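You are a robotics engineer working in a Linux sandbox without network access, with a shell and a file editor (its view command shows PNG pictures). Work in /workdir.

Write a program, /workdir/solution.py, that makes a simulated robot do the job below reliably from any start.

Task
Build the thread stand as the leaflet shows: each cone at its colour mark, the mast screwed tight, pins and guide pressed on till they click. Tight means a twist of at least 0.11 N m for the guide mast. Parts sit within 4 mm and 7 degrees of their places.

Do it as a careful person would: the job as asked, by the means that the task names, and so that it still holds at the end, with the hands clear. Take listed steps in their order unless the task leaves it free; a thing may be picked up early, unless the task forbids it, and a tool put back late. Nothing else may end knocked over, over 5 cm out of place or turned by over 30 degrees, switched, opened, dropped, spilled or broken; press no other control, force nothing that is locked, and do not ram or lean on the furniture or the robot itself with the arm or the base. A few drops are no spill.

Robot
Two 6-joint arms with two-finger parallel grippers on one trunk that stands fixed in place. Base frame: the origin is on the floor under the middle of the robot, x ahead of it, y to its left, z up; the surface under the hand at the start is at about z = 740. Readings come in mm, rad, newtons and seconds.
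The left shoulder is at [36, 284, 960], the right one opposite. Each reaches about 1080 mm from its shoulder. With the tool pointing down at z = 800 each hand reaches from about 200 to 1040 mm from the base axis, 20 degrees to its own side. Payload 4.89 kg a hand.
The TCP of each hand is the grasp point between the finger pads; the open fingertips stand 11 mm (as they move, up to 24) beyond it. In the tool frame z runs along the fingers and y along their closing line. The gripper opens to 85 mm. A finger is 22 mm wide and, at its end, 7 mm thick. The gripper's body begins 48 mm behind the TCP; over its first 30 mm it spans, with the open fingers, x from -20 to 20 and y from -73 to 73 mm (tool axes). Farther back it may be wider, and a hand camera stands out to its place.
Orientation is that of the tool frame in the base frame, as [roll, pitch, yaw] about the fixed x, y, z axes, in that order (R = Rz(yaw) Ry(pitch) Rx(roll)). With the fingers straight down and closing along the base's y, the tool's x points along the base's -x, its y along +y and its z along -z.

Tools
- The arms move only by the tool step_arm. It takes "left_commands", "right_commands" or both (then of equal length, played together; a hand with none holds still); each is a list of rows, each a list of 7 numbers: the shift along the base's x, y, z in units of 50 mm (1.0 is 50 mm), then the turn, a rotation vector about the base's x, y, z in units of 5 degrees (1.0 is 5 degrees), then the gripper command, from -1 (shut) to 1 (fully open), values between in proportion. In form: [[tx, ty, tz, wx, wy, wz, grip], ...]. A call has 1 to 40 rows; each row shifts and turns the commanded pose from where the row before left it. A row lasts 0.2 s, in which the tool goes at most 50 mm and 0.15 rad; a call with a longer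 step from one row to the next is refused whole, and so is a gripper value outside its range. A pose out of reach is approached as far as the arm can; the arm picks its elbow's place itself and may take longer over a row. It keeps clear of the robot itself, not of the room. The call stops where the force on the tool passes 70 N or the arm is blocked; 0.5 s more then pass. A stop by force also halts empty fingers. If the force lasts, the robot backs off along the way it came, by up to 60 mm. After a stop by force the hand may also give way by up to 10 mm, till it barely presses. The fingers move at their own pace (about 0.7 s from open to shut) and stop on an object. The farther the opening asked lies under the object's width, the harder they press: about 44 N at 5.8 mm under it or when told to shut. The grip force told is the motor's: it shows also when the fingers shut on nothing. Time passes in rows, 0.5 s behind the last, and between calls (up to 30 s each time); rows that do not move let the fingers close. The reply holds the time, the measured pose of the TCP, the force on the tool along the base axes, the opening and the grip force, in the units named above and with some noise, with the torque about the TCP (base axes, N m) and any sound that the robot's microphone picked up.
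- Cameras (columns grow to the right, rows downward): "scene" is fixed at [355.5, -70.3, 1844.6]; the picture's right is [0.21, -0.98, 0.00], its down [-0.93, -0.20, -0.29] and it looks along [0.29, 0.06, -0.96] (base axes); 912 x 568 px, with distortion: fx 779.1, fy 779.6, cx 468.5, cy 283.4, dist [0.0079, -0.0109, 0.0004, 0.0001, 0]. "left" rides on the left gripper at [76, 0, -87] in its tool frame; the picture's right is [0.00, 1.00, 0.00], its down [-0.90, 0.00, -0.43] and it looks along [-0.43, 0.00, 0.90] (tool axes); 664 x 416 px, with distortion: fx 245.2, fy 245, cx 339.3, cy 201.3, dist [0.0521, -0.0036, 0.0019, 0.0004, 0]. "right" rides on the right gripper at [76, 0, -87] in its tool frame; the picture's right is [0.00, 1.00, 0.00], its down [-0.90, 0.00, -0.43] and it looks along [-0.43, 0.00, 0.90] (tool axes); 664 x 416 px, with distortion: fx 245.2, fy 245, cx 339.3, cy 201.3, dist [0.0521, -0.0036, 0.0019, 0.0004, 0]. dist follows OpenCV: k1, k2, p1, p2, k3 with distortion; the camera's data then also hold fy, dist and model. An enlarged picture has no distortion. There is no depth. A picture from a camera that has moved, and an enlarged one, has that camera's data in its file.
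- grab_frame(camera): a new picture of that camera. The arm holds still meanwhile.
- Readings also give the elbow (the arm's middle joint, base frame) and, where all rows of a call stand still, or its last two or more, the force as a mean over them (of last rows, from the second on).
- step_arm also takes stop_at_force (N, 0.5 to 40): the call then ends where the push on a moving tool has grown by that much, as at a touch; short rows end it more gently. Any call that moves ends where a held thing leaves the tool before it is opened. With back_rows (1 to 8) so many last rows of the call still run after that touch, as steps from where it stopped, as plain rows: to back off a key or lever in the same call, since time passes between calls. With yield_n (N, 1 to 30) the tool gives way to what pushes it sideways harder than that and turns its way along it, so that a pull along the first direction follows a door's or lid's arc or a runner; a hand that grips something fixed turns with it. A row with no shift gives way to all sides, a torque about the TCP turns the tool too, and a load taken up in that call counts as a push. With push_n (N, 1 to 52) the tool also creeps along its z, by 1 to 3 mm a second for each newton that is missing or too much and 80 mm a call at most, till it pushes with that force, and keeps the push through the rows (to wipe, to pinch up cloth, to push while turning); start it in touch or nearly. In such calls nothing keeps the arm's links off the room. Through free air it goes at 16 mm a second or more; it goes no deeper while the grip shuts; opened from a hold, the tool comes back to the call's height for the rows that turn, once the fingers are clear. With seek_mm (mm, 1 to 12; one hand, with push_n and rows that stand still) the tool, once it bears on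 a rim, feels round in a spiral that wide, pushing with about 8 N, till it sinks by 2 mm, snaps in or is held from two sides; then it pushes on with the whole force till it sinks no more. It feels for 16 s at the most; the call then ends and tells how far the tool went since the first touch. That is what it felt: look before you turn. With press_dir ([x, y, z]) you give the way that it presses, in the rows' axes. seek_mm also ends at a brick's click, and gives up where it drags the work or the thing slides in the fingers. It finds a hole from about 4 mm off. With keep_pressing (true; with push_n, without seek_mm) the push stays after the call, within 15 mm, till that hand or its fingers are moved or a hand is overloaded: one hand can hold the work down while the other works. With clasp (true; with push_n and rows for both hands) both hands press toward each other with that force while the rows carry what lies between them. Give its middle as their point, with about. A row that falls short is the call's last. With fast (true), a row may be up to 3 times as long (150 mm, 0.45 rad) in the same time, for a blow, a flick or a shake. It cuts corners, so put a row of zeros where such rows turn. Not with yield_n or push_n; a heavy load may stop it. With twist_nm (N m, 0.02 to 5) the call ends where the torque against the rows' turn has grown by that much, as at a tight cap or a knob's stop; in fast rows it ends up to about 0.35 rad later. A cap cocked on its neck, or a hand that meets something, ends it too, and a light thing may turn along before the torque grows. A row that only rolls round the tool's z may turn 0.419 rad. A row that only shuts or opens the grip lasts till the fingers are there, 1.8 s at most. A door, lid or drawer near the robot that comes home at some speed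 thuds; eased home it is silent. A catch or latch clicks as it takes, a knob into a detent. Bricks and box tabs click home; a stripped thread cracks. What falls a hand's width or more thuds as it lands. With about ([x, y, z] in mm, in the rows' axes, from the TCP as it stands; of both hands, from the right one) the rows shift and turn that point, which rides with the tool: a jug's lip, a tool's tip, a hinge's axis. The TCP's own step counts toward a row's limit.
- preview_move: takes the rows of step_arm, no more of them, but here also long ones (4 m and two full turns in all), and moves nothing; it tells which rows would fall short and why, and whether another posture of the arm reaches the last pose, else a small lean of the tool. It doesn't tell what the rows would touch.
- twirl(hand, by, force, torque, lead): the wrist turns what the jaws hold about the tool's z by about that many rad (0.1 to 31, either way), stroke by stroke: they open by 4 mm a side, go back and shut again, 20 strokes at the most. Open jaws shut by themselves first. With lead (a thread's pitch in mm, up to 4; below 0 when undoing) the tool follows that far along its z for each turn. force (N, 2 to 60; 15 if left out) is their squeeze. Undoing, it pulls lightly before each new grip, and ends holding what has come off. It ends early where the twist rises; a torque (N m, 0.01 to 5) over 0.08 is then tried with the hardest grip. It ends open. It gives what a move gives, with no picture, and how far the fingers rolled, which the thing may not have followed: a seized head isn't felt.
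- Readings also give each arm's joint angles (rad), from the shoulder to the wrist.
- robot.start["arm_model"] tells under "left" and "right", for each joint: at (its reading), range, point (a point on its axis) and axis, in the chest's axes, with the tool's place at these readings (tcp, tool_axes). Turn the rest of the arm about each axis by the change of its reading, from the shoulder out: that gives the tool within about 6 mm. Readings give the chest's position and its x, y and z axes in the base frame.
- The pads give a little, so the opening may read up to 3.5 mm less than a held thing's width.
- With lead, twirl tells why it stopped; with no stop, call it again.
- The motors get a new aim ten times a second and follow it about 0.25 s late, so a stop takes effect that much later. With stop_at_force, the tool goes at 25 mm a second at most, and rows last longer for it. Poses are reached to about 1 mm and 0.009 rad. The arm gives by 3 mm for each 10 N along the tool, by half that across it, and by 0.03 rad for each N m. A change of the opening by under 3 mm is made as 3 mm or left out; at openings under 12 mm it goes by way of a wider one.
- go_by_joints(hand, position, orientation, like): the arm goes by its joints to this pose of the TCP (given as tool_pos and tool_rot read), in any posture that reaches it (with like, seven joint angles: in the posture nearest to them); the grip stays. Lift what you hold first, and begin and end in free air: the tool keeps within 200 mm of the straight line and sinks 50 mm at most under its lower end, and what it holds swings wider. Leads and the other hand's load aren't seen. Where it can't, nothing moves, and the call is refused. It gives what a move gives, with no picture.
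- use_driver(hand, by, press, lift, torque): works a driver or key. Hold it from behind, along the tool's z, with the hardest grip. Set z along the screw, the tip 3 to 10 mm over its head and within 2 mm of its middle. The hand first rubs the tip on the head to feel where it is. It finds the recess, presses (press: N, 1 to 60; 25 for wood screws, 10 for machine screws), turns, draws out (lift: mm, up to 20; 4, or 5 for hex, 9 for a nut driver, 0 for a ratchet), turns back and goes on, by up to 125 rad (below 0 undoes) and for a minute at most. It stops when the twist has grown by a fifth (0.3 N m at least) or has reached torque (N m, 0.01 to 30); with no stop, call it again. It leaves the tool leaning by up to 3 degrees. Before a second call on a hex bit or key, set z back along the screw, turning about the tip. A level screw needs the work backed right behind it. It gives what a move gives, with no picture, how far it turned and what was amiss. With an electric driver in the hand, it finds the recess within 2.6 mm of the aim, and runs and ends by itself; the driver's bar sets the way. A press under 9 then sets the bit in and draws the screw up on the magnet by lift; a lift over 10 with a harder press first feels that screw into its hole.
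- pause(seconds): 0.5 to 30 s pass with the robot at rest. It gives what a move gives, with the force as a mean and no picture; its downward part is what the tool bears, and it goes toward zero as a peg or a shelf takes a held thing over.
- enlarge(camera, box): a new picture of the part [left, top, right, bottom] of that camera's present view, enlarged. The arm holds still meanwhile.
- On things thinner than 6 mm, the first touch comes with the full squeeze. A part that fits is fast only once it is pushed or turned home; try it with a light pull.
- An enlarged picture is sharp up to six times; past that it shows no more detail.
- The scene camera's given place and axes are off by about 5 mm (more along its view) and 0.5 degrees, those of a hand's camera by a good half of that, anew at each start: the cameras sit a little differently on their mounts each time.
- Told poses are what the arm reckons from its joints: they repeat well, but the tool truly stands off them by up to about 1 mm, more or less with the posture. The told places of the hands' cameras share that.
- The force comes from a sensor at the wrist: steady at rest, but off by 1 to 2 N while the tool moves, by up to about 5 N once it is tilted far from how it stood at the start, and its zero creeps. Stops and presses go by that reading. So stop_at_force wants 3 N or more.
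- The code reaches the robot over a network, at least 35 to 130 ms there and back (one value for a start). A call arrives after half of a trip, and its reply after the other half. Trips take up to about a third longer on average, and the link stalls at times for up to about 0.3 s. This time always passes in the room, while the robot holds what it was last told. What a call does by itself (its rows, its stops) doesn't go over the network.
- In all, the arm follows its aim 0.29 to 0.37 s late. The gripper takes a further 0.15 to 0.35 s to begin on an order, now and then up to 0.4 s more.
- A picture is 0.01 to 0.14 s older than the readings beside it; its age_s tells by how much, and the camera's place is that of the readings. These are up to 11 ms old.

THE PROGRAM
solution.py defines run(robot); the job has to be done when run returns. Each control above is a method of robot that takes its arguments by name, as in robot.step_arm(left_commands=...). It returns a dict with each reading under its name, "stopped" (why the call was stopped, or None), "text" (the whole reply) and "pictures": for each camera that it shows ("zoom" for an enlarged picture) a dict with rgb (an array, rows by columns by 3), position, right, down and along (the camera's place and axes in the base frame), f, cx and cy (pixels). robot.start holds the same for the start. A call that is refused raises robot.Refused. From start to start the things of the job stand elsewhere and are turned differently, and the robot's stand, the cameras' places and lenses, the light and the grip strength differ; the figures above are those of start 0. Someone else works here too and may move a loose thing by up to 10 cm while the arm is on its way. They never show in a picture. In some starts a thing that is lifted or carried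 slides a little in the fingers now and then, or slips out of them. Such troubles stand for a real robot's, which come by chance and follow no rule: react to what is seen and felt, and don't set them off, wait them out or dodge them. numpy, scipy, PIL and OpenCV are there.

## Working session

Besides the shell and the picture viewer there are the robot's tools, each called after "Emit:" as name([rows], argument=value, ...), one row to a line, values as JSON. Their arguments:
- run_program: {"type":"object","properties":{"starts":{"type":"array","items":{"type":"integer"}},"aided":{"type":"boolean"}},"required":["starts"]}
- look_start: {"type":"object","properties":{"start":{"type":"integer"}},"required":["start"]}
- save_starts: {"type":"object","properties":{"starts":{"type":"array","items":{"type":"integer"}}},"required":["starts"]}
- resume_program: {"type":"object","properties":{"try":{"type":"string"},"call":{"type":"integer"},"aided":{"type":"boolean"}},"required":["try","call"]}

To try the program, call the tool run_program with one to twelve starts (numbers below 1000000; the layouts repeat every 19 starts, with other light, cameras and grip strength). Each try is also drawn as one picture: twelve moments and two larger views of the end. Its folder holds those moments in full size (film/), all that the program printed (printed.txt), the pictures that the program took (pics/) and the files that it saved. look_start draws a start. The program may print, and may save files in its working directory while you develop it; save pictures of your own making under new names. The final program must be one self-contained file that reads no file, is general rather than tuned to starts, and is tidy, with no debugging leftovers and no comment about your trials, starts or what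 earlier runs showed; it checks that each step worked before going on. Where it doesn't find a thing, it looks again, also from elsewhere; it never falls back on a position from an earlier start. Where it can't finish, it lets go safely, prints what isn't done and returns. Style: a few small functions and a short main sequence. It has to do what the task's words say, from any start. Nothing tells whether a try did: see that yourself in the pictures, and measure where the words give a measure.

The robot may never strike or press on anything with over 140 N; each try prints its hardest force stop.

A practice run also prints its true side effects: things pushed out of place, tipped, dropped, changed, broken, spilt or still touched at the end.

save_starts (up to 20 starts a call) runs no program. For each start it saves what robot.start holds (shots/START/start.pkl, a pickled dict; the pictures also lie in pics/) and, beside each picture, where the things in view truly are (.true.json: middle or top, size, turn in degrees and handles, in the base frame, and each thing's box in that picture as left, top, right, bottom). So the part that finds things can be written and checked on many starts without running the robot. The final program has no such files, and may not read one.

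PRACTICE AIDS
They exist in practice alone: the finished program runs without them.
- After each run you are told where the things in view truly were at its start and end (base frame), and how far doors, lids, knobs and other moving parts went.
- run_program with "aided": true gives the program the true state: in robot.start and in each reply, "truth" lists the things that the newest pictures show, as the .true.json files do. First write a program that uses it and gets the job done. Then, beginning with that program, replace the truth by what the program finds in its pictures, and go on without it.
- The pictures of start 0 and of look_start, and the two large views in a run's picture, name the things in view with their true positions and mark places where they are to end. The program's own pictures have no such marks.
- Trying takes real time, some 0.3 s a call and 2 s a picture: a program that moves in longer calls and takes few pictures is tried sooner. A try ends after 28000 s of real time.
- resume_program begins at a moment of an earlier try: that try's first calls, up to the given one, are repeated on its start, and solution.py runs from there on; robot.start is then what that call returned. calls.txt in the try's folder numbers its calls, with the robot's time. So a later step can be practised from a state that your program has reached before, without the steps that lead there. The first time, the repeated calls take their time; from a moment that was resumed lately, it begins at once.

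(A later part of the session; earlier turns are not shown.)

```bash
cd /workdir; sed -n 278,515p dev/p3_job.py
```

```text
    def release(self):
        """How low the part's underside is taken; flat rings slide the rest, as the palm would meet the pin."""
        return max(self.home.place[2], self.entry[2] - (58 if self.home.kind in ("dish", "pad") else 99))


def site_of(bench, kind, station):
    part = PARTS[kind]
    foot = bench.plate.at(STUD if kind in ("mast", "guide") else HOLES[station])
    sockets = [thing for thing in bench.fitted if thing.kind == part.socket and apart(thing.place, foot) < 20]
    return Site((sockets + [Thing(part.socket, foot)])[0],
                Thing(kind, foot + UP * part.seat, bench.plate.rot, colour=bench.marks[station] if kind == "cone" else ""))


def grasps(thing, point, tilt, yaws):
    """The poses that have this point of the thing between the jaws, with the fingertips clear of what it rests on."""
    part = PARTS[thing.kind]
    poses = np.array([[0, 0, 0, yaw, tilt, 0] for yaw in yaws], float)
    poses[:, :3] = thing.at(point) - rotation(poses).apply(UP * (8.5 if thing.inverted else part.depth))
    corner = fingertip(part.width) * np.cos(np.radians(tilt)) + 11 * np.sin(np.radians(abs(tilt)))
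    poses[:, 2] = np.maximum(poses[:, 2], thing.floor + (1 if thing.lying else 2) + corner)
    return poses


def hovering(thing, poses):
    """The poses over these grasps at which the fingers are clear of the thing."""
    return raised(poses, max(90 if thing.lying else 60, thing.top + 38 - poses[..., 2].min()))


def carrying(held, place, yaws):
    """The poses with these yaws that stand the held thing upright at the place."""
    upright = held.rot.inv()
    yaw, pitch, roll = (upright * DOWN).as_euler("ZYX", degrees=True)
    offsets = spun([-upright.apply(held.place)], np.subtract(yaws, yaw))[:, 0]
    return np.c_[place + offsets, yaws, np.tile([-pitch, roll], (len(yaws), 1))]


def peeking(held, site, yaws):
    """Poses just over the site from which the camera sees the socket past the held thing."""
    poses = carrying(held, site.entry + UP * 22, yaws)
    poses[:, :3] += spun([[BULK[held.kind][0][4] + 4, 24 * (held.kind == "guide"), 0]], yaws)[:, 0]
    return poses


def best_approach(bench, arm, held, site):
    """The merit of the best yaw for taking the held thing to the site, and that yaw."""
    yaws = YAWS
    if held.kind == "guide":
        yaws = np.array([site.home.yaw + (held.rot.inv() * DOWN).as_euler("ZYX", degrees=True)[0]])
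    room = arm.room(carrying(held, np.r_[site.entry[:2], site.release], yaws), bench.blocks(arm, site.socket), PARTS[held.kind].wide)
    merits = np.where(arm.links(raised(peeking(held, site, yaws), 8))[1] & (room > 2), np.minimum(room, 20), -100) - 0.03 * abs(yaws)
    return merits.max(), yaws[merits.argmax()]


def holds(thing):
    """Yields the ways to take a thing: the point of it, the hand's tilt and yaws, and a cost."""
    if thing.inverted:
        yaws = thing.yaw + np.array([-180, 180]) if thing.kind == "guide" else YAWS
        yield UP * LYING[thing.kind][2], 44, yaws, 0
        yield UP * LYING[thing.kind][2], 0, np.r_[yaws, thing.yaw], 25
        return
    if thing.lying:
        lean, _, height = LYING[thing.kind]
        leans = (45, 35) if thing.kind == "holder" else (45, 35, 55)  # the hand's, once the thing is stood up
        for then, aside in product(leans if thing.floor == TABLE_Z else (), (0, -8, 8)):
            yield [0, aside, height], then - lean, thing.yaw + np.array([-360, 0, 360]), 0.3 * abs(then - 45) + abs(aside)
        for aside, off, tilt in product((0, -10, 10), (0, -0.2, 0.2), (0, 16)):
            yield ([0, aside, height + off * thing.length], tilt, thing.yaw + np.arange(-360, 361, 180),
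                   25 + 30 * abs(off) + 0.08 * aside ** 2)
        return
    heights, swings = PARTS[thing.kind].heights, np.add.outer([-360, 0, 360], [-20, -10, 0, 10, 20]).ravel()
    yaws = thing.yaw + swings if thing.kind == "guide" else YAWS
    for height, tilt in product(heights, TILTS):
        yield UP * height, tilt, yaws, 0.25 * tilt + 0.3 * (height - heights[0])
    for point in ring([8], heights[0], 4) if thing.askew else ():
        yield point, 0, yaws, 35


def best_grasp(bench, thing, site):
    """The arm, pose and point of the thing that take it with the most room, both here and at its site, if any do."""
    options, part, blocks = [], PARTS[thing.kind], {arm: bench.blocks(arm, thing) for arm in bench.arms}
    for arm, (point, tilt, yaws, cost) in product(bench.arms, holds(thing)):
        cost += 3 * bench.resting(arm) + RANDOM.uniform(0, 3 * bench.setbacks)
        if options and 40 - cost < max(option[0] for option in options):
            continue
        poses = grasps(thing, point, tilt, yaws)
        room = np.min([arm.room(poses, blocks[arm], opening) for opening in (part.wide, part.width)], 0)
        merits = np.where(arm.links(raised(hovering(thing, poses), 4))[1] & (room > 2), np.minimum(room, 20), -200)
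        merits -= 0.015 * abs(yaws) + 0.015 * abs(yaws - arm.pose[3])
        merits -= 0.2 * abs(wrapped(yaws - thing.yaw)) * (thing.kind == "guide" and not thing.lying)
        for best in np.argsort(-merits)[:5 if thing.kind == "guide" else 1]:
            to_tool = rotation(poses[best]).inv()
            held = Thing(thing.kind, to_tool.apply(thing.place - poses[best, :3]), to_tool * thing.rot)
            onward = 20 if thing.lying else best_approach(bench, arm, held, site)[0]
            options.append((merits[best] + onward - cost, arm, poses[best], point))
    merit, *choice = max(options, key=lambda option: option[0])
    log("grasp", thing.kind, choice[0].side, choice[1], round(merit))  #DBG
    return choice if merit > -150 else None


def check_hold(arm):
    if abs(arm.reading("opening") - PARTS[arm.held.kind].width) > 5 or arm.reading("grip_force") < 1:
        kind, arm.held = arm.held.kind, None
        raise Trouble(f"the {kind} is not in the jaws")


def inspect(arm, thing):
    """The thing as a close look shows it; one on its side is also looked at at both ends, to tell them apart."""
    views = [arm.zoom(thing, 18)]
    if not thing.lying and thing.kind not in ("dish", "pad", "guide"):
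        return fit(views, thing, [5, 5, 0, 0, 0, 0])
    seen = fit_posture(views, thing)
    if seen.sideways:
        seen = fit_posture(views + [arm.zoom(end, 10) for end in (seen.lower(12), seen.upper(12))], seen)
    return seen


def drag_clear(bench, thing):
    """Draws a low part that the jaws cannot get round toward the open, with the shut fingertips on top of it."""
    ways = spun(grid(range(15, 121, 15), [0], [0]), YAWS)
    gaps = bench.gaps(thing, ways.reshape(-1, 3), 12).reshape(len(YAWS), -1) - 0.8 * thing.radius
    gaps = np.minimum(gaps, thing.middle[0] + ways[..., 0] - bench.brink)
    inward = ways[:, 0] @ (bench.plate.place - thing.middle) / 500
    best = np.argmax(np.minimum(gaps, 30).clip(max=5 * gaps).sum(1) + inward)
    way, poses = ways[best, 1], np.array([[0, 0, 0, yaw, tilt, 0] for yaw in YAWS for tilt in TILTS])
    poses[:, :3] = [*thing.middle[:2], thing.top] + way * (-0.2 if thing.lying else 0.4) - rotation(poses).apply(UP * fingertip(0))
    merits = [np.min([arm.room(poses + np.r_[shift, 0, 0, 0], bench.blocks(arm, thing), 0) for shift in (0 * UP, way, 90 * UP)], 0)
              for arm in bench.arms]
    if np.max(merits) < 1 or thing.top > thing.floor + 60:
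        raise Trouble(f"no arm can get at the {thing.kind}")
    costs = 0.25 * poses[:, 4] + 0.015 * abs(poses[:, 3]) + 5 * abs(np.sin(np.radians(poses[:, 3] - YAWS[best])))
    side, index = divmod(np.argmax(np.where(np.less(merits, 1), -100, np.minimum(merits, 10)) - costs), len(poses))
    arm, pose = bench.arms[side], poses[index]
    bench.travel(arm, raised(pose, 90))
    seen = inspect(arm, thing)
    log("drag", arm.side, pose, way, seen.middle - thing.middle, round(seen.score, 2))  #DBG
    if seen.score < 0.3:
        return bench.rule_out(thing)
    arm.grip(0)
    arm.follow([raised(pose + np.r_[seen.middle - thing.middle, 0, 0, 0], 20)], step=10, stop_at_force=8)
    arm.shift(UP * -30, step=2, stop_at_force=5)
    arm.shift(UP * -2)
    log("   touch", arm.place - pose[:3], arm.reading("ft_force"))  #DBG
    arm.shift(way, step=3, stop_at_force=20)
    log("   dragged", arm.place - pose[:3], arm.reading("ft_force"))  #DBG
    arm.shift(UP * 60, step=15)
    bench.correct(thing, replace(seen, place=seen.place + way * (0.5 if seen.lying else 1)))


def choose(bench, site, near):
    """The loose part to take next: one that has gone astray, else the next in the rack, else a plain one near by."""
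    things = bench.loose(site.home.kind, site.home.colour)
    return min(things, default=None, key=lambda thing: (
        not thing.astray, thing not in bench.things, thing in bench.things and apart(thing.place, near) - 300 * thing.score))


def come_over(bench, site):
    """Brings a hand over a part for the site, going after it if it has been moved; returns arm, grasp and part."""
    kind, near = site.home.kind, bench.plate.place
    for yaw in (0, 35, -35, 0, 35, -35):
        if "rack" in bench.missing():
            bench.survey(yaw)
            continue
        if kind in bench.missing() or not choose(bench, site, near):
            bench.search(kind, yaw)
        thing = choose(bench, site, near)
        if not thing:
            if yaw < 0:
                break
            continue
        grasp = best_grasp(bench, thing, site)
        if not grasp:
            drag_clear(bench, thing)
            continue
        arm, pose, point = grasp
        arm.jaws = PARTS[kind].wide
        bench.travel(arm, hovering(thing, pose))
        bench.notice(arm.look())
        bench.last_seen, near, heading = thing.middle, thing.place, thing.yaw
        for thing in [other for other in bench.loose(kind, site.home.colour) if apart(other.place, near) < 15][:1]:
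            seen = inspect(arm, thing)
            swing = wrapped(seen.yaw - heading) * (kind == "guide" or seen.sideways)
            log("seen", seen.place, seen.place - near, round(swing, 1), round(seen.score, 2))  #DBG
            if seen.score < 0.3:
                bench.rule_out(thing)
                continue
            same = seen.lying == thing.lying and apart(seen.place, near) < 7 and abs(swing) < 15
            bench.correct(thing, seen)
            pose = grasps(seen, point, pose[4], [pose[3] + swing])[0]
            if same and arm.room(pose, bench.blocks(arm, seen))[0] > 1:
                return arm, pose, seen
    raise Trouble(f"the {site.home.colour or 'next'} {kind} is not to be found")


def pick(bench, site):
    """Takes a part for the site and lifts it; returns the arm that holds it."""
    arm, pose, thing = come_over(bench, site)
    if thing.astray:
        bench.rule_out(thing)  # should it not come up, the search goes on elsewhere first
    above = raised(pose, arm.place[2] - pose[2])
    arm.follow([above, pose], step=8, stop_at_force=8)
    seen = fit([arm.zoom(thing)], thing, [1.2, 1.2, 0, 0, 0, 0])
    log("low", arm.pose - pose, seen.place - thing.place, round(seen.score, 2))  #DBG
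    if abs(arm.place - pose[:3]).max() > 3 or seen.score < 0.25 and not thing.astray:
        raise Trouble(f"the {thing.kind} is not between the jaws")
    arm.grip(PARTS[thing.kind].shut)
    arm.load = seen
    arm.held.place[1] = 0
    arm.shift(UP * 30, step=10)
    arm.shift(UP * 25)
    check_hold(arm)
    bench.forget(seen)
    bench.mistaken = []
    return arm


def measure_load(arm, height_known=False):
    """Measures where the held thing sits in the jaws: as it was taken, swung a little, or slid down."""
    check_hold(arm)
    part, load, scale, axes = PARTS[arm.held.kind], arm.load, np.ones(3), turn(arm.pose[3])
    if load.kind == "pad":
        load.rot = load.rot * turn((load.rot.inv() * arm.rot * DOWN).as_euler("ZYX", degrees=True)[0])
        scale[1] = (arm.jaws + 2) / 51

    def fitted(start, slide, swing):
        return fit(views, start, [1.5, 0.8, slide, 0.4, swing, 2 * (load.kind == "guide")], axes, part.heights[0], scale)

    views = [arm.zoom(load, 16)]
    rough = fitted(load, min(load.length / 10 + 3, 8), 2)
    if load.kind in ("pin", "mast"):
        views.append(arm.zoom(rough.lower(40), 6))
    fits = [fitted(load, 0.1, 0.7), fitted(load, 0.1, 2)]
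    if abs(rough.place[2] - load.place[2]) > 2 and not height_known:
        fits.append(fitted(rough, 4, 2))
    seen = max(fits, key=lambda seen: seen.score)
    log("held", *[f"{axes.inv().apply(f.place - load.place)}{axes.inv().apply((f.rot * load.rot.inv()).as_rotvec(degrees=True))} {f.score:.2f} |" for f in (rough, seen)], "FAR" * (seen is fits[-1] and len(fits) > 2))  #DBG
    if seen.score > 0.25:
        arm.load = seen
```

```bash
cd /workdir; sed -n 1,300p dev/p1_see.py
```

```text
"""Builds the thread stand: pins, dishes, pads, holders, mast, cones and guide, in the leaflet's order.

Lengths are in mm and angles in degrees. A thing's place is the middle of its underside.
A hand's pose is (x, y, z, yaw, tilt, roll); with no tilt and roll the fingers point straight down.
"""
from contextlib import suppress
from dataclasses import dataclass, field, replace
from functools import cached_property
from itertools import product

import cv2
import numpy as np
from scipy.optimize import least_squares
from scipy.spatial.transform import Rotation

TABLE_Z, PLATE_Z = 740.0, 761.0
UP = np.array([0.0, 0.0, 1.0])
RANDOM = np.random.default_rng(0)


class Trouble(Exception):
    """A step did not work."""


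def turn(yaw):
    return Rotation.from_euler("z", yaw, degrees=True)


def spun(points, yaws):
    """The points turned about z by each of the yaws: an array of yaws by points by 3."""
    angle = np.radians(yaws)[:, None]
    cos, sin, (x, y, z) = np.cos(angle), np.sin(angle), np.asarray(points, float).T
    return np.stack([cos * x - sin * y, sin * x + cos * y, z + 0 * cos], -1)


def apart(a, b):
    """The level distance between two places."""
    return float(np.hypot(a[0] - b[0], a[1] - b[1]))


def wrapped(angle):
    return (angle + 180) % 360 - 180


@dataclass(eq=False)
class Thing:
    kind: str
    place: np.ndarray
    rot: Rotation = field(default_factory=Rotation.identity)
    score: float = 1.0
    colour: str = ""
    shown: tuple = (-1, 999)  # the heights between which its outline is looked for
    askew: bool = False  # propped up on something

    @property
    def length(self):
        return max(box[5] for box in BULK[self.kind])

    @property
    def radius(self):
        return max(box[4] for box in BULK[self.kind])

    @property
    def middle(self):
        return self.at(UP * self.length / 2)

    @property
    def lying(self):
        """On its side or upside down."""
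        return bool(self.rot.apply(UP)[2] < 0.7)

    @property
    def inverted(self):
        return bool(self.rot.apply(UP)[2] < -0.7)

    @property
    def sideways(self):
        return self.lying and not self.inverted

    @property
    def yaw(self):
        """Where its x points, or its top if it is on its side."""
        x, y, _ = self.rot.apply(UP if self.sideways else [1, 0, 0])
        return np.degrees(np.arctan2(y, x))

    @property
    def boxes(self):
        """The room that it takes, as rows (x, y, yaw, half length, half width, corner radius, top)."""
        if self.sideways:
            return [[*self.middle[:2], self.yaw, (self.length - self.radius) / 2, 0, self.radius, self.bottom + 2 * self.radius]]
        return [[*self.at([x, y, 0])[:2], self.yaw, length, width, radius, self.bottom + height]
                for x, y, length, width, radius, height in BULK[self.kind]]

    @property
    def skin(self):
        """Points that span the room it takes."""
        points = [around(grid([x - length, x + length], np.linspace(y - width, y + width, 5), [0, height / 2, height]), radius, 8)
                  for x, y, length, width, radius, height in BULK[self.kind]]
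        return self.at(np.unique(np.concatenate(points), axis=0))

    @property
    def bottom(self):
        return self.middle[2] - (self.radius if self.sideways else self.length / 2)

    @property
    def top(self):
        return max(box[6] for box in self.boxes)

    @property
    def floor(self):
        """The height of the table or of the plate, whichever it rests on."""
        return PLATE_Z if self.bottom > TABLE_Z + 7 else TABLE_Z

    @property
    def astray(self):
        return self.lying or self.askew or self.floor == PLATE_Z

    def lower(self, length):
        return replace(self, shown=(-1, length))

    def upper(self, length):
        return replace(self, shown=(self.length - length, 999))

    def at(self, points):
        return self.place + self.rot.apply(points)


# ---------------------------------------------------------------- what the things look like

MAT, FELT, WOOD, YELLOW, RED, BLUE, DARK, LIGHT, GLARE, OTHER, STRAY, UPRIGHT, ACROSS = (1 << bit for bit in range(13))
TABLE, PALE, METAL, THREAD = MAT | GLARE, LIGHT | GLARE, DARK | LIGHT, YELLOW | RED | BLUE
GREY = DARK | PALE
SOLID = FELT | WOOD | THREAD | GREY | OTHER
COLOURS = {"yellow": YELLOW, "red": RED, "blue": BLUE}
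HOLES = np.array([[0, 95, 21], [0, 0, 21], [0, -95, 21]], float)
MARKS = HOLES + [-43, 0, 0.3]
STUD = np.array([72, 0, 21], float)
RACK_PINS, RACK_MAST = [[-75, 0, 6], [-27, 0, 6], [21, 0, 6]], [75, 0, 6]


def grid(xs, ys, zs):
    return np.array(list(product(xs, ys, zs)), float)


def ring(radii, z, count=12):
    return spun(grid(radii, [0], [z]), np.arange(count) * 360 / count).reshape(-1, 3)


def around(points, radius, count=4):
    return (np.asarray(points)[:, None] + ring([radius], 0, count)).reshape(-1, 3)


def lying_pattern(length, radius, colours):
    along, beyond = np.linspace(-0.42, 0.42, 9) * length, length / 2 + 8 + 0.6 * radius
    return ([(grid([0], [0], [radius]), colours)],
            [(grid(along[::8], [0], [radius]), colours), (grid(along, [-0.4 * radius, 0.4 * radius], [radius]), colours),
             (np.r_[grid(along[::2], [-1.2 * radius - 8, 1.2 * radius + 8], [radius]),
                    grid([-beyond, beyond], [-3, 0, 3], [radius])], TABLE)],
            np.arange(-90, 90, 3))


def standing_pattern(length, radius):
    heights = np.linspace(0.3, 0.93, 8) * length
    return ([(grid([radius - 2], [0], [length]), ACROSS), (grid([0], [-radius, radius], heights), UPRIGHT)], [], [])


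# Each kind is a list of tests (points, colours they should show). The first list is laid out with x pointing
# away from the camera, the second is tried at each of the yaws.
PATTERNS = {
    "dish": ([(grid([0], [17], [5]), DARK), (ring([35, 40], 5), TABLE), (ring([14, 20, 26], 7), DARK)], [], []),
    "pad": ([(grid([0], [16], [8]), FELT), (ring([12, 17, 22], 8), FELT), (ring([31, 36], 4), TABLE)], [], []),
    "holder": ([(grid([0], [0], [40]), GREY), (grid([-16, 0, 16], [-28, 28], [20]), TABLE), (ring([11], 40), PALE),
                (ring([3], 40, 6), DARK), (np.r_[grid([-28], [-9, 9], [0]), grid([26], [-9, 9], [40])], TABLE),
                (np.r_[grid([-19], [-6, 6], [2]), grid([0], [-17, 17], [4, 16])], SOLID)], [], []),
    "cone": ([(grid([0], [0], [110]), GREY), (grid([0], [-19, 19], [20, 45, 70, 90]), THREAD),
              (ring([4, 9], 110, 8), GREY), (grid([-22], [-8, 0, 8], [14]), THREAD),
              (np.r_[grid([0], [-35, 35], [10, 50, 90]), grid([-36], [-10, 10], [0])], TABLE | FELT | WOOD | GREY)],
             [], []),
    "guide": ([(grid([0], [0], [26]), GREY), (ring([24], 13), TABLE), (ring([9], 26, 8), GREY)],
              [(grid([-45], [0], [8]), METAL), (grid([-71], [-60, 60], [8]), METAL),
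               (grid([-75, -67], [-80, -60, -30, 30, 60, 80], [8]), METAL),
               (grid([-86, -56], [-100, -70, -40, 40, 70, 100], [6]), TABLE)],
              np.arange(-180, 180, 3)),
    "rack": ([(grid([0], [20], [26]), WOOD), (ring([25], 26), WOOD | PALE)],
             [(grid([93], [0], [26]), WOOD), (grid([-93, 93], [-26, 0, 26], [26]), WOOD),
              (grid([-114, 114], [-20, 0, 20], [13]), TABLE | GREY), (grid([-50, 0, 50], [-26, 26], [26]), WOOD),
              (grid([-90, -30, 30, 90], [-45, 45], [13]), TABLE | GREY)],
             np.arange(-180, 0, 2)),
    "plate": ([(grid([0], [0], [21]), GREY), (ring([24], 21, 6), PALE), (ring([43], 21, 24), PALE | THREAD)],
              [(MARKS[1:2], THREAD), (around(MARKS, 3), THREAD), (around(HOLES, 2), DARK),
               (np.r_[around(HOLES, 13), grid([30, 80], [-125, -50, 50, 125], [21])], PALE)],
              np.arange(-20, 21, 2)),
    "marks": ([(grid([0], [0], [21]), SOLID), (ring([43], 21, 24), SOLID)],
              [(MARKS[1:2], THREAD), (around(MARKS, 3), THREAD), (np.r_[MARKS - [10, 10, 0], MARKS - [10, -10, 0]], PALE)],
              np.arange(-30, 31, 2)),
    "leaflet": ([(grid([6], [0], [8]), GREY), (ring([14], 0, 8), TABLE | GREY), (grid([-12], [-4, 4], [0]), TABLE)],
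                [(grid([6], np.arange(-200, 201, 40), [8]), GREY), (grid([-7], np.arange(-200, 201, 40), [0]), TABLE),
                 (grid([6], [-222, 222], [4]), TABLE), (grid([6], [-200, 200], [8]), GREY)],
                np.arange(-20, 21, 1)),
    "standing pin": standing_pattern(105, 6), "standing mast": standing_pattern(190, 7),
    "lying pin": lying_pattern(105, 6, STRAY), "lying mast": lying_pattern(190, 8, STRAY),
    "lying cone": lying_pattern(90, 24, THREAD),
    "lying holder": ([(grid([0], [0], [18]), STRAY), (ring([7, 14], 18), STRAY), (ring([10], 18), GREY),
                      (ring([36], 18), TABLE)], [], []),
}

# How a part lies when it has fallen over: the lean of its axis, the height of its middle, and where along it to take it.
LYING = {"pin": (90, 6, 62), "mast": (91.5, 9, 90), "cone": (94.5, 24.5, 70), "holder": (96, 18, 23),
         "dish": (180, 5, 5), "guide": (165.5, 17, 13)}

# Edges: level circles (x, y, z, radius, side), where side 1 shows only toward the camera and -1 only away from it,
# and the flanks of round shafts (low z, its radius, high z, its radius).
OUTLINES = {
    "hole": ([(0, 0, 0, 6.2, 0)], []),
    "mark": ([(0, 0, 0, 7.8, 0)], []),
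    "stud": ([(0, 0, 8, 3.2, 0), (0, 0, 0, 4, 1)], []),
    "pin": ([(0, 0, 105, 4, 0), (0, 0, 0, 5.5, 1)], [(2, 6, 98, 6)]),
    "mast": ([(0, 0, 190, 5.4, 0), (0, 0, 188, 7, 0), (0, 0, 0.5, 11, 1), (0, 0, 38, 11, 1), (0, 0, 40, 7, 1)],
             [(2, 11.2, 36, 11.2), (44, 7, 186, 7)]),
    "dish": ([(0, 0, 9.6, 29, 0), (0, 0, 9.6, 27, 0), (0, 0, 0.4, 29, 1), (0, 0, 0.4, 6.9, -1), (0, 0, 3.3, 6.9, 1)], []),
    "pad": ([(0, 0, 7.2, 25.2, 0), (0, 0, 0.8, 25.2, 1), (0, 0, 0.8, 6.9, -1), (0, 0, 7.2, 6.9, 0)], []),
    "holder": ([(0, 0, 40, 6.75, 0), (0, 0, 40, 14.1, 0), (0, 0, 0, 21.7, 1), (0, 0, 3, 21.7, 1)], []),
    "cone": ([(0, 0, 110, 11, 0), (0, 0, 110, 13, -1), (0, 0, 100, 14.2, 1), (0, 0, 99.5, 19.8, 0),
              (0, 0, 10, 28, 1)], [(15, 29, 92, 22.5)]),
    "guide": ([(0, 0, 26.3, 12.9, 0), (0, 0, 4, 12.9, 1),
               *((-71.2, y, 10.2, radius, 0) for y in (-94.8, 0, 94.8) for radius in (3.2, 5.2))], []),
    "lying dish": ([(0, 0, 0.4, 29, 0), (0, 0, 9.6, 29, 1), (0, 0, 0.4, 6.9, 0), (0, 0, 3.3, 6.9, -1)], []),
    "lying guide": ([(0, 0, 0, 12.9, 0), (0, 0, 0, 7.1, 0), (-71.2, -94.8, 3, 2.9, 0), (-71.2, 94.8, 3, 2.9, 0)], []),
    "lying pin": ([(0, 0, 105, 4, 1), (0, 0, 0, 5.5, 1)], [(0.3, 6, 4, 6), (6, 6, 99, 6), (100.9, 5.9, 104.7, 4.1)]),
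    "lying mast": ([(0, 0, 190, 5.4, 1), (0, 0, 0, 11, 1)], [(2, 11, 36, 11), (44, 7, 115, 7), (115, 7, 186, 7)]),
    "lying holder": ([(0, 0, 40, 15, 1), (0, 0, 0, 21.7, 1)], [(3, 21, 39, 15.5)]),
    "lying cone": ([(0, 0, 110, 13, 1), (0, 0, 0, 28, 1), (0, 0, 10, 28, 1), (0, 0, 99.5, 19.8, 1)],
                   [(15, 29, 92, 22.5), (101, 14, 109, 13)]),
}

# The room that a thing takes: boxes with rounded corners (x, y, half length, half width, corner radius, height).
BULK = {
    "pin": [(0, 0, 0, 0, 6, 105)], "mast": [(0, 0, 0, 0, 7, 190), (0, 0, 0, 0, 11, 40)],
    "dish": [(0, 0, 0, 0, 29, 10)], "pad": [(0, 0, 0, 0, 26, 8)], "holder": [(0, 0, 0, 0, 22, 40)],
    "cone": [(0, 0, 0, 0, 29, 60), (0, 0, 0, 0, 24, 110)],
    "guide": [(0, 0, 0, 0, 13, 26), (-35, 0, 35, 7, 0, 12), (-71, 0, 9, 105, 0, 12)],
    "hole": [(0, 0, 0, 0, 6, 0)], "stud": [(0, 0, 0, 0, 4, 8)], "rack": [(0, 0, 93, 23, 12, 26)],
    "top": [(18.5, 0, 73.5, 140, 0, 21)],
    "rim": [(-55, 0, 0, 140, 0, 21), (92, 0, 0, 140, 0, 21), (18.5, -140, 73.5, 0, 0, 21), (18.5, 140, 73.5, 0, 0, 21)],
    "leaflet": [(120 + z / 2, 0, 120, 212, 0, z + 28) for z in range(0, 280, 28)],
    # The plate's place on the table also tells where the walls are, and the strip of stores along the back one.
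    "plate": [(18.5, 0, 73.5, 140, 0, 21), (72, 0, 0, 0, 4, 29), (665, 0, 300, 900, 0, 110),
              (760, 0, 300, 900, 0, 2000), (0, -925, 1500, 300, 0, 2000)],
}


# ---------------------------------------------------------------- seeing

def fingertip(opening):
    """How far the fingertips stand beyond the TCP."""
    return np.interp(opening, [0, 30, 50, 60, 70, 85], [24, 23.8, 21.3, 19.1, 16.5, 11.3])


class View:
    """A hand camera's picture. mount corrects the camera's told pose: its shift and turn, then the arm's shift."""

    def __init__(self, picture, tool_place, tool_rot, opening, mount):
        self.picture, self.tool_place, self.tool_rot, self.opening = picture, tool_place, tool_rot, opening
        self.told = Rotation.from_matrix([picture["right"], picture["down"], picture["along"]]).as_matrix()
        self.focal = np.array([picture["f"], picture.get("fy", picture["f"])])
        self.centre = np.array([picture["cx"], picture["cy"]])
        self.lens = np.array(picture.get("dist", np.zeros(5)), float)
        self.size = np.array(picture["rgb"].shape[1::-1])
        self.remount(mount)

    def remount(self, mount):
        self.place = self.picture["position"] + mount[:3] @ self.told + mount[6:9]
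        self.axes = Rotation.from_rotvec(mount[3:6], degrees=True).as_matrix() @ self.told
        return self

    def pixels(self, points):
        local = (points - self.place) @ self.axes.T
        x, y = (np.clip(local[..., i] / np.maximum(local[..., 2], 1e-3), -2, 2) for i in (0, 1))
        (k1, k2, p1, p2, k3), r2 = self.lens, x * x + y * y
        gain = 1 + r2 * (k1 + r2 * (k2 + r2 * k3))
        bent = [x * gain + 2 * p1 * x * y + p2 * (r2 + 2 * x * x), y * gain + 2 * p2 * x * y + p1 * (r2 + 2 * y * y)]
        return np.stack(bent, -1) * self.focal + self.centre

    def behind_hand(self, points, margin=0.0):
        """Whether the fingers or the palm hide these points."""
        to_tool = self.tool_rot.as_matrix()
        eye, ray = (self.place - self.tool_place) @ to_tool, (points - self.place) @ to_tool
        hidden = np.zeros(points.shape[:-1], bool)
        for x, end, gap in [(x, fingertip(self.opening), self.opening / 2) for x in (11, 0, -11)] + [(20, -58, -9)]:
            share = (x - eye[0]) / np.minimum(ray[..., 0], -1e-6)
            y, z = eye[1] + share * ray[..., 1], eye[2] + share * ray[..., 2]
            hidden |= (share < 1) & (z < end + margin) & (abs(y) > gap - margin)
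        return hidden

    def shows(self, points):
        pixels = self.pixels(points)
        return ((pixels > 2) & (pixels < self.size - 3)).all(-1) & ~self.behind_hand(points, 2.5)

    @cached_property
    def logs(self):
```

```bash
cd /workdir; sed -n 300,560p dev/p1_see.py; cat dev/p2_move.py
```

```text
    def logs(self):
        return np.log(cv2.GaussianBlur(np.float32(self.picture["rgb"]), (0, 0), 0.8) + 8)

    @cached_property
    def paint(self):
        """Each pixel's colour class, judged against the table's own colour; 0 where the hand is in the way."""
        slopes = (np.dstack(np.meshgrid(*map(np.arange, self.size))) - self.centre) / self.focal
        slopes /= 1 + self.lens[0] * 0.85 * (slopes ** 2).sum(-1, keepdims=True)
        seen = ~self.behind_hand(self.place + 1000 * (slopes @ self.axes[:2] + self.axes[2]), 5)
        red, light, blue = self.logs[..., 0] - self.logs[..., 1], self.logs[..., 1], self.logs[..., 2] - self.logs[..., 1]
        green = -np.maximum(red, blue)
        glare = (light > np.log(255)) & (green > 0.04)
        table = seen & (green > 0.7 * np.percentile(green[seen], 85))
        red, blue = red - np.median(red[table]), blue - np.median(blue[table])
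        table = seen & (abs(red) < 0.06) & (abs(blue) < 0.06)
        sums = [cv2.blur(np.float32(image), (121, 121)) for image in (light * table, table)]
        light = light - (sums[0] + 0.02 * np.median(light[table])) / (sums[1] + 0.02)
        grey = (red + blue > 0.1) & (red > 0.03) & (red < 0.36) & (blue > -0.06) & (blue < 0.36)
        rules = [((red > 0.6) & (blue > -0.15), RED), ((blue < -0.25) & (red > 0) & (red < -0.7 * blue), YELLOW),
                 ((red > 0.2) & (blue < -0.08), WOOD), ((blue > 0.36) & (red < 0.1), BLUE),
                 ((red < -0.17) & (blue < 0.05), FELT), (light < -0.9, DARK), (grey & glare, GLARE),
                 (grey, DARK * (light < -0.1) + LIGHT * (light > -0.4)), ((abs(red) < 0.17) & (abs(blue) < 0.17), MAT)]
        paint = np.select(*zip(*rules), OTHER)
        behind_pins = cv2.morphologyEx(np.uint8(paint == WOOD), cv2.MORPH_CLOSE, np.ones((25, 25), np.uint8))
        return np.pad((paint | WOOD * behind_pins) * seen, 1).astype(np.uint16)

    def cover(self, things):
        """The pixels of the paint that these things cover."""
        covered = np.zeros(self.paint.shape, np.uint8)
        for thing in things:
            for x, y, length, width, radius, height in BULK[thing.kind]:
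                corners = grid([x - length, x + length], [y - width, y + width], [0, height])
                pixels = self.pixels(thing.at(around(corners, radius + 2, 12)))
                cv2.fillConvexPoly(covered, cv2.convexHull(np.int32(pixels + 1.5)), 1)
        return covered > 0

    def hide(self, things):
        self.paint = self.paint * ~self.cover(things)

    def mark_strays(self, plate, known, kind):
        """Paints the bare plate as table too and what is neither as STRAY, adds the edges that are UPRIGHT or run
        ACROSS those, and hides the known things but for flat ones that a part of this kind may lie on."""
        flat = [thing for thing in known if thing.kind in ("dish", "pad") and thing.kind != kind]
        detail = abs(self.logs - cv2.GaussianBlur(self.logs, (0, 0), 1.6)).mean(-1)
        plain = cv2.morphologyEx(np.uint8(detail < 0.012 + 2.5 * np.median(detail)), cv2.MORPH_OPEN, np.ones((7, 7)))
        on_top = (np.pad(plain, 1) > 0) & (self.paint & PALE > 0) & self.cover([replace(plate, kind="top")])
        colours = self.paint | np.where(on_top | (self.paint & MAT > 0), GLARE, STRAY) | GLARE * self.cover(flat)
        colours *= ~self.cover([replace(plate, kind="rim"), *(thing for thing in known if thing not in flat)])
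        upward = (np.dstack(np.meshgrid(*map(np.arange, self.size))) - self.pixels(self.place - UP)) @ [1, 1j]
        along = np.pad(-(self.edges[1] @ [1, -1j] * np.exp(2j * np.angle(upward))).real, 1)
        edges = np.select([along > 0.25, along < -0.25], [UPRIGHT, ACROSS], OTHER)
        edges *= ~self.cover([thing for thing in known if thing.top > PLATE_Z + 10])
        self.paint = (self.paint > 0) * (colours | edges)

    def paint_at(self, points):
        pixels = np.clip(self.pixels(points) + 1.5, 0, self.size + 1).astype(int)
        return self.paint[pixels[..., 1], pixels[..., 0]]

    @cached_property
    def edges(self):
        """Edge strength with its doubled direction, from widely to finely blurred."""
        logs = cv2.GaussianBlur(self.logs, (0, 0), 1.0)
        dx, dy = cv2.Sobel(logs, cv2.CV_32F, 1, 0), cv2.Sobel(logs, cv2.CV_32F, 0, 1)
        doubled = np.dstack([(dx * dx - dy * dy).sum(-1), 2 * (dx * dy).sum(-1)])
        size = np.sqrt(np.linalg.norm(doubled, axis=-1, keepdims=True)) + 1e-6
        doubled /= size * (size + 4 * np.median(size))
        return {blur: cv2.GaussianBlur(doubled, (0, 0), blur) * np.float32(np.hypot(1, blur / 3)) for blur in (8, 4, 2, 1)}


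def sift(view, tests, places, yaws, scores):
    """Multiplies the scores by the share of each test that holds, and keeps the poses that still may be right."""
    for points, colours in tests:
        paint = view.paint_at(places[:, None] + spun(points, yaws))
        seen = (paint > 0).sum(1)
        scores = scores * (paint & colours > 0).sum(1) / np.maximum(seen, 0.8 * len(points))
        good = scores > 0.3
        places, yaws, scores = places[good], yaws[good], scores[good]
    return places, yaws, scores


def find(view, kind, area, floor=TABLE_Z):
    """The things of this kind that rest at the floor's height within area (x0, x1, y0, y1), the best match first."""
    facing, turned, tried = PATTERNS[kind]
    places = np.stack(np.meshgrid(np.arange(*area[:2], 3.0), np.arange(*area[2:], 3.0), floor), -1).reshape(-1, 3)
    away = (places - view.place).T
    near = np.hypot(*away[:2]) < -1.4 * away[2]
    places, yaws, scores = sift(view, facing, places[near], np.degrees(np.arctan2(away[1], away[0]))[near], 1.0)
    if turned:
        places, yaws, scores = sift(view, turned, places.repeat(len(tried), 0), np.tile(tried, len(places)),
                                    scores.repeat(len(tried)))
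    things = []
    while len(scores):
        best = scores.argmax()
        distance, swing = np.linalg.norm(places - places[best], axis=1), wrapped(yaws - yaws[best])
        peak = (distance < 15) & (scores > 0.9 * scores[best]) & ((abs(swing) < 15) | (not turned))
        yaw = yaws[best] + swing[peak].mean() if turned else 0
        things.append(Thing(kind, places[peak].mean(0), turn(yaw), scores[best]))
        places, yaws, scores = places[distance > 45], yaws[distance > 45], scores[distance > 45]
    return things


def colour_at(views, points):
    paint = np.array([view.paint_at(points) for view in views])
    return max(COLOURS, key=lambda name: np.count_nonzero(paint & COLOURS[name]))


def colour_of(view, thing):
    return colour_at([view], thing.at(ring([17], 60))) if thing.kind == "cone" else ""


def outline(thing, eye):
    """Points on the edges that a thing shows to an eye, and the edges' directions there, in the thing's axes."""
    circles, flanks = OUTLINES.get("lying " * thing.lying + thing.kind, OUTLINES[thing.kind])
    eye, points, directions = thing.rot.inv().apply(eye - thing.place), [], []
    for x, y, z, radius, side in circles:
        out = ring([1], 0, 36)
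        rim = [x, y, z] + radius * out
        shown = side * ((eye - rim) * out).sum(1) >= 0
        points.append(rim[shown])
        directions.append(np.cross(UP, out)[shown])
    for low, low_radius, high, high_radius in flanks:
        reach = np.hypot(*eye[:2])
        for sign in (-1, 1) if reach > 1.5 * low_radius else ():
            out = turn(sign * np.degrees(np.arccos(low_radius / reach))).apply([eye[0] / reach, eye[1] / reach, 0])
            points.append(np.linspace(out * low_radius + UP * low, out * high_radius + UP * high, 24))
            directions.append(np.gradient(points[-1], axis=0))
    points, directions = np.concatenate(points), np.concatenate(directions)
    wanted = (points[:, 2] > thing.shown[0]) & (points[:, 2] < thing.shown[1])
    return points[wanted], directions[wanted]


def edge_meter(view, changed, change, scale):
    """A function that tells how well a thing's outline, after changes near this one, lies on the view's edges."""
    now = changed(change)
    points, directions = (array * scale for array in outline(now, view.place))
    shown = view.shows(now.at(points))
    points, directions = np.r_[points[:1], points[shown]], np.r_[directions[:1], directions[shown]]
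    pixels = view.pixels(now.at(points))
    along = (view.pixels(now.at(points + 0.1 * directions)) - pixels) @ [1, 1j]
    across = -along ** 2 / (abs(along) ** 2 + 1e-12)
    slopes = np.array([view.pixels(changed(change + step).at(points)) - pixels for step in 0.01 * np.eye(6)]) / 0.01

    def meter(changes, blur):
        moved = np.float32(pixels + np.tensordot(changes - change, slopes, 1))
        found = cv2.remap(view.edges[blur], moved, None, cv2.INTER_LINEAR)
        return found[..., 0] * across.real + found[..., 1] * across.imag
    return meter


def fit(views, thing, spread, axes=Rotation.identity(), pivot=0.0, scale=1.0):
    """The thing with its outline laid on the views' edges. spread says how far it may be shifted along and turned
    about the axes; it turns about the point at the height pivot."""
    middle, spread = thing.at(UP * pivot), np.array(spread, float)

    def changed(change):
        rot = Rotation.from_rotvec(axes.apply(change[3:] * spread[3:]), degrees=True) * thing.rot
        return replace(thing, place=middle + axes.apply(change[:3] * spread[:3]) - rot.apply(UP * pivot), rot=rot)

    def search(blurs):
        best, cover, least = np.zeros(6), np.eye(6), 20
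        for blur in blurs:
            meters = [edge_meter(view, changed, best, scale) for view in views]
            for count in (4000 if blur == blurs[0] else 250, 250, 250, 250):
                changes = np.r_[[best], RANDOM.multivariate_normal(best, cover, count).clip(-3, 3) * (spread > 0)]
                found = np.hstack([meter(changes, blur) for meter in meters])
                least = max(least, found.shape[1])
                scores = found.sum(1) / least - 0.004 * (changes ** 2).sum(1)
                elite = changes[np.argsort(-scores)[:20]]
                best, cover = elite[0], 0.25 * cover + (elite - elite[0]).T @ (elite - elite[0]) / 20
        return replace(changed(best), score=float(scores.max()))

    fitted = max(map(search, [(8, 4, 2, 1), (4, 2, 1), (2, 1)]), key=lambda found: found.score)
    log_fit(views, thing, fitted, scale)  #DBG
    return fitted


def laid(thing, spot, heading):
    """The thing fallen over toward the heading, with its middle over the spot."""
    lean, height, _ = LYING[thing.kind]
    rot = Rotation.from_euler("ZYZ", [heading, lean, 180], degrees=True)
    return replace(thing, place=spot + UP * height - rot.apply(UP * thing.length / 2), rot=rot, shown=(-1, 999))


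def fit_propped(views, flat):
    """A flat ring as it would lie without whatever props it up, with the score of its best slanting fit."""
    fits = []
    for heading, lean in ((0, 0), (0, 30), (90, 30), (180, 30), (270, 30)):
        rot = Rotation.from_euler("ZY", [heading, lean], degrees=True) * flat.rot
        start = replace(flat, place=flat.middle + UP * (6 + lean / 5) - rot.apply(UP * flat.length / 2), rot=rot)
        fits.append(fit(views, start, [5, 5, 3, 7, 7, 0], pivot=flat.length / 2))
    best = max(fits, key=lambda seen: seen.score)
    return replace(flat, place=flat.place + (best.middle - flat.middle) * [1, 1, 0], score=best.score - 0.1, askew=True)


def fit_posture(views, thing):
    """The part as it fits the views best, standing or fallen over and whichever way its top points."""
    spot, squat, fits = np.r_[thing.middle[:2], thing.floor], thing.length < 50, []
    thing, level = replace(thing, askew=False), [6, 6, 0, 0, 0, 2.5 * (thing.kind == "guide")]
    if squat or not thing.lying:
        fits.append(fit(views, replace(thing, place=spot, rot=turn(thing.yaw)), level))
    if thing.kind in ("dish", "guide"):
        fits.append(fit(views, laid(thing, spot, thing.yaw), level))
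    elif thing.lying or thing.kind == "holder":
        for heading in thing.yaw + np.arange(0, 360, 30 if squat else 180):
            spread = [4 if squat else 10, 4, 3, 0, 2.5, 300 / thing.length]
            fits.append(fit(views, laid(thing, spot, heading), spread, turn(heading), thing.length / 2))
    if thing.kind in ("dish", "pad") and max(seen.score for seen in fits) < 0.62:
        fits += [fit_propped(views, flat) for flat in fits]
    log("   postures", [round(seen.score, 2) for seen in fits] if len(fits) < 5 else sorted(round(seen.score, 2) for seen in fits)[::-1][:3])  #DBG
    best = max(fits, key=lambda seen: seen.score - 0.08 * seen.inverted)
    return laid(best, np.r_[best.middle[:2], thing.floor], best.yaw) if best.lying else best


def on_plate(plate, place, margin):
    return (abs(plate.rot.inv().apply(place - plate.at([18.5, 0, 0]))[:2]) < np.add([73.5, 140], margin)).all()


def rests_right(plate, thing):
    return on_plate(plate, thing.middle, 0) == (thing.floor == PLATE_Z)


def strays(view, kind, plate):
    """The likeliest few matches for a part of this kind, standing or lying, on the table or on the plate."""
    (x, y, _), things = plate.place, []
    areas = {TABLE_Z: (x - 232, x + 365, y - 620, y + 620), PLATE_Z: (x - 65, x + 102, y - 150, y + 150)}
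    for name, (floor, area) in product([name for name in PATTERNS if name.endswith(kind)], areas.items()):
        matches = [replace(match, kind=kind) for match in find(view, name, area, floor)]
        matches = [laid(match, match.place, match.yaw) if "lying" in name else match for match in matches]
        things += [match for match in matches if rests_right(plate, match)][:2]
    return things


def calibrate(views, plate):
    """The camera's mount (see View) and the plate's yaw that make the views agree on the plate's holes and marks."""
    sightings = []
    for view in views:
        seen = (find(view, "plate", np.repeat(plate.place[:2], 2) + [-21, 21, -21, 21]) + [plate])[0]
        for kind, point in [("hole", hole) for hole in HOLES] + [("mark", mark) for mark in MARKS]:
            if view.shows(around([seen.at(point)], 14)).all():
                circle = fit([view], Thing(kind, seen.at(point)), [2.5, 2.5, 0, 0, 0, 0])
                if circle.score > 0.35:
                    sightings.append((view, point, view.pixels(circle.place)))

    def misses(unknown):
        for view in views:
            view.remount(unknown[:9])
        placed = Thing("plate", plate.place, turn(unknown[9]))
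        return np.r_[np.ravel([view.pixels(placed.at(point)) - pixel for view, point, pixel in sightings]),
                     unknown * 0.15 / [3, 3, 3, 0.5, 0.5, 0.5, 8, 8, 1, 5]]

    if len(sightings) < 12:
        raise Trouble("too little of the base plate shows")
    solved = least_squares(misses, np.zeros(10), loss="cauchy", f_scale=0.3)
    log("calib", len(sightings), solved.x, np.percentile(abs(solved.fun), [50, 90]).round(2).tolist())  #DBG
    return solved.x[:9], solved.x[9]


# ---------------------------------------------------------------- moving

DOWN = Rotation.from_euler("y", 180, degrees=True)
HAND_CAMERA = np.array([76, 0, -87])


def rotation(poses):
    return Rotation.from_euler("ZYX", np.asarray(poses)[..., 3:] * [1, -1, 1], degrees=True) * DOWN


def raised(poses, height):
    return np.asarray(poses, float) + [0, 0, height, 0, 0, 0]


def waypoints(start, corners, step, swing):
    """The poses along straight legs, at most step mm and swing degrees apart; each corner comes twice."""
    poses = [start]
    for corner in corners:
        change = corner - poses[-1]
        if abs(change).max() > 1e-6:
            count = int(np.ceil(max(np.linalg.norm(change[:3]) / step, abs(change[3:]).sum() / swing)))
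            poses += list(np.linspace(poses[-1], corner, count + 1)[len(poses) == 1:])
    return np.array(poses)


def hand_balls(opening):
    """Balls (x, y, z, radius) that fill the hand, in the tool's axes."""
    tip, half = fingertip(opening), opening / 2
    groups = [(grid([-6, 6], [-half - 4, half + 4], [tip - 6, tip - 18, tip - 30]), 6.5),
              (grid([0], [-half - 16, half + 16], [tip - 50]), 16), (grid([0], [-half - 10, -20, 20, half + 10], [-68]), 21),
              (grid([0], [-22, 22], [-92]), 23), (grid([0], [0], [-132, -180]), 41), (grid([81], [0], [-99]), 22),
              (grid([48], [0], [-115]), 17), (grid([-42], [-12, 12], [-95, -112]), 16)]
    return np.array([[*point, radius] for points, radius in groups for point in points])


def clearance(centres, radii, blocks):
    """For each row of balls, the least gap to the blocks and (fingers aside) to the table."""
    x, y, yaw, length, width, radius, top = np.float32(blocks).T
    cos, sin = np.cos(np.radians(yaw)), np.sin(np.radians(yaw))
    dx, dy, above = (np.float32(centres[..., i, None]) - middle for i, middle in enumerate((x, y, top)))
    beside = np.hypot(np.maximum(abs(dx * cos + dy * sin) - length, 0),
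                      np.maximum(abs(dy * cos - dx * sin) - width, 0)) - radius
    gaps = np.where((beside > 0) & (above > 0), np.hypot(beside, above), np.maximum(beside, above)).min(-1)
    return (np.where(np.greater(radii, 10), np.minimum(gaps, centres[..., 2] - TABLE_Z), gaps) - radii).min(-1)


class Arm:
    """One arm with its hand and camera. held is the thing in its jaws, in the tool's axes."""

    def __init__(self, robot, side):
        self.robot, self.side, self.sign = robot, side, 1 if side == "left" else -1
        self.reply, self.mount, self.held = robot.start, np.zeros(9), None
        self.base = np.add(robot.start["chest position"], robot.start["arm_model"][side]["point"][0])
        self.jaws, self.idle_force = 85.0, 0.0

    def reading(self, name):
        return np.array(self.reply[f"{self.side}_{name}"])

    @property
    def rot(self):
        return Rotation.from_euler("xyz", self.reading("tool_rot"))

    @property
    def place(self):
        return self.reading("tool_pos") + self.mount[6:]

    @property
    def pose(self):
        yaw, pitch, roll = (self.rot * DOWN).as_euler("ZYX", degrees=True)
        joints = np.degrees(self.reading("joint angles"))
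        wound = self.sign * (joints[6] - joints[0])
        return np.r_[self.place, wound + wrapped(yaw - wound), -pitch, roll]

    @property
    def push(self):
        """How hard the hand presses down, in newtons."""
        return self.reading("ft_force")[2] - self.idle_force

    @property
    def load(self):
        """The held thing in the base frame."""
        return replace(self.held, place=self.place + self.rot.apply(self.held.place), rot=self.rot * self.held.rot)

    @load.setter
    def load(self, thing):
        self.held = Thing(thing.kind, self.rot.inv().apply(thing.place - self.place), self.rot.inv() * thing.rot,
                          colour=thing.colour, askew=thing.askew)

    def links(self, poses):
        """Points along the wrist and the forearm at these poses, and whether each pose is within reach."""
        along = rotation(poses).apply(UP)
        wrist = poses[:, :3] - 242 * along
        away = (wrist - self.base)[:, :2] @ [1, 1j]
        pan = np.angle(away) + self.sign * np.arcsin(134 / np.maximum(abs(away), 134))
        out = np.c_[np.cos(pan), np.sin(pan), 0 * pan]
        across = np.cross(UP, out)
        onward = np.cross(along, across)
        knee = wrist - 100 * onward / np.linalg.norm(onward, axis=1, keepdims=True)
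        forearm = knee + self.sign * 134 * across
        stretch = ((forearm - self.base) * out).sum(1) + 1j * (forearm - self.base)[:, 2]
        rise = np.angle(stretch) + np.arccos(np.clip((425 ** 2 + abs(stretch) ** 2 - 392 ** 2) / (850 * abs(stretch)), -1, 1))
        elbow = self.base + 425 * (np.cos(rise)[:, None] * out + np.sin(rise)[:, None] * UP)
        reached = (abs(stretch) < 809) & (abs(stretch) > 230) & (abs(poses[:, 3] - np.degrees(pan)) < 167)
        points = [wrist, knee, (knee + forearm) / 2, *np.linspace(forearm, elbow, 5)]
        return np.stack(points, 1), reached

    def room(self, poses, blocks, opening=None, loaded=False):
        """The least gap between the arm (with its load, if loaded) and the blocks at each pose; -100 out of reach."""
        poses = np.atleast_2d(poses)
        balls = hand_balls(self.jaws if opening is None else opening)
        if loaded and self.held:
            balls = np.r_[balls, np.pad(self.held.skin, ((0, 0), (0, 1)), constant_values=2)]
        links, reached = self.links(poses)
        hand = poses[:, None, :3] + balls[:, :3] @ rotation(poses).as_matrix().transpose(0, 2, 1)
        gaps = np.full(len(poses), -100.0)
        gaps[reached] = clearance(np.hstack([hand, links])[reached], np.r_[balls[:, 3], [54] * links.shape[1]], blocks)
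        return gaps

    def play(self, steps, **options):
        """Runs steps (shift in mm, turn in degrees) and returns how many were left when the call stopped, and why."""
        rows = [[*(step[:3] / 50), *(step[3:] / 5), self.jaws / 42.5 - 1] for step in np.array(steps, float)]
        if drop_hook(self, rows, options): return self.reply["stopped"]  #DBG
        self.reply = self.robot.step_arm(**{self.side + "_commands": np.array(rows).tolist()}, **options)
        log_reply(self, steps, options)  #DBG
        return self.reply["stopped"]

    def follow(self, corners, step=45, **options):
        """Goes through these poses; returns why it stopped short, if it did."""
        poses = waypoints(self.pose, corners, step, 8)
        turns = rotation(poses)
        steps = np.c_[np.diff(poses[:, :3], axis=0), (turns[1:] * turns[:-1].inv()).as_rotvec(degrees=True)] \
            if len(poses) > 1 else []
        for first in range(0, len(steps), 40):
            if self.play(steps[first:first + 40], **options):
                return self.reply["stopped"]

    def shift(self, by, step=45, **options):
        count = max(1, int(np.ceil(np.linalg.norm(by) / step)))
        return self.play([[*(np.array(by) / count), 0, 0, 0]] * count, **options)

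    def grip(self, opening):
        self.jaws = opening
        self.play(np.zeros((3, 6)))

    def view(self, picture):
        return View(picture, self.place, self.rot, float(self.reading("opening")), self.mount)

    def look(self):
        return self.view(self.robot.grab_frame(camera=self.side)["pictures"][self.side])

    def zoom(self, thing, margin=8):
        """An enlarged view of the thing's outline and a margin (mm) round it."""
        start = self.robot.start
        then = Rotation.from_euler("xyz", start[self.side + "_tool_rot"])
        lens = View(start["pictures"][self.side], None, None, None, self.mount * ([1] * 6 + [0] * 3))
        points = around(thing.at(outline(thing, self.place + self.rot.apply(HAND_CAMERA))[0]), margin)
        pixels = lens.pixels(start[self.side + "_tool_pos"] + (then * self.rot.inv()).apply(points - self.place))
        low, high = np.clip([pixels.min(0), pixels.max(0)], 0, lens.size)
        size = lens.size * np.clip(((high - low) / lens.size).max(), 1 / 6, 1)
        corner = np.clip((low + high - size) / 2, 0, lens.size - size)
        reply = self.robot.enlarge(camera=self.side, box=np.int32(np.r_[corner, corner + size]).tolist())
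        log_truth(reply, thing) if thing.shown[1] > 900 else None  #DBG
        return self.view(reply["pictures"]["zoom"])
```

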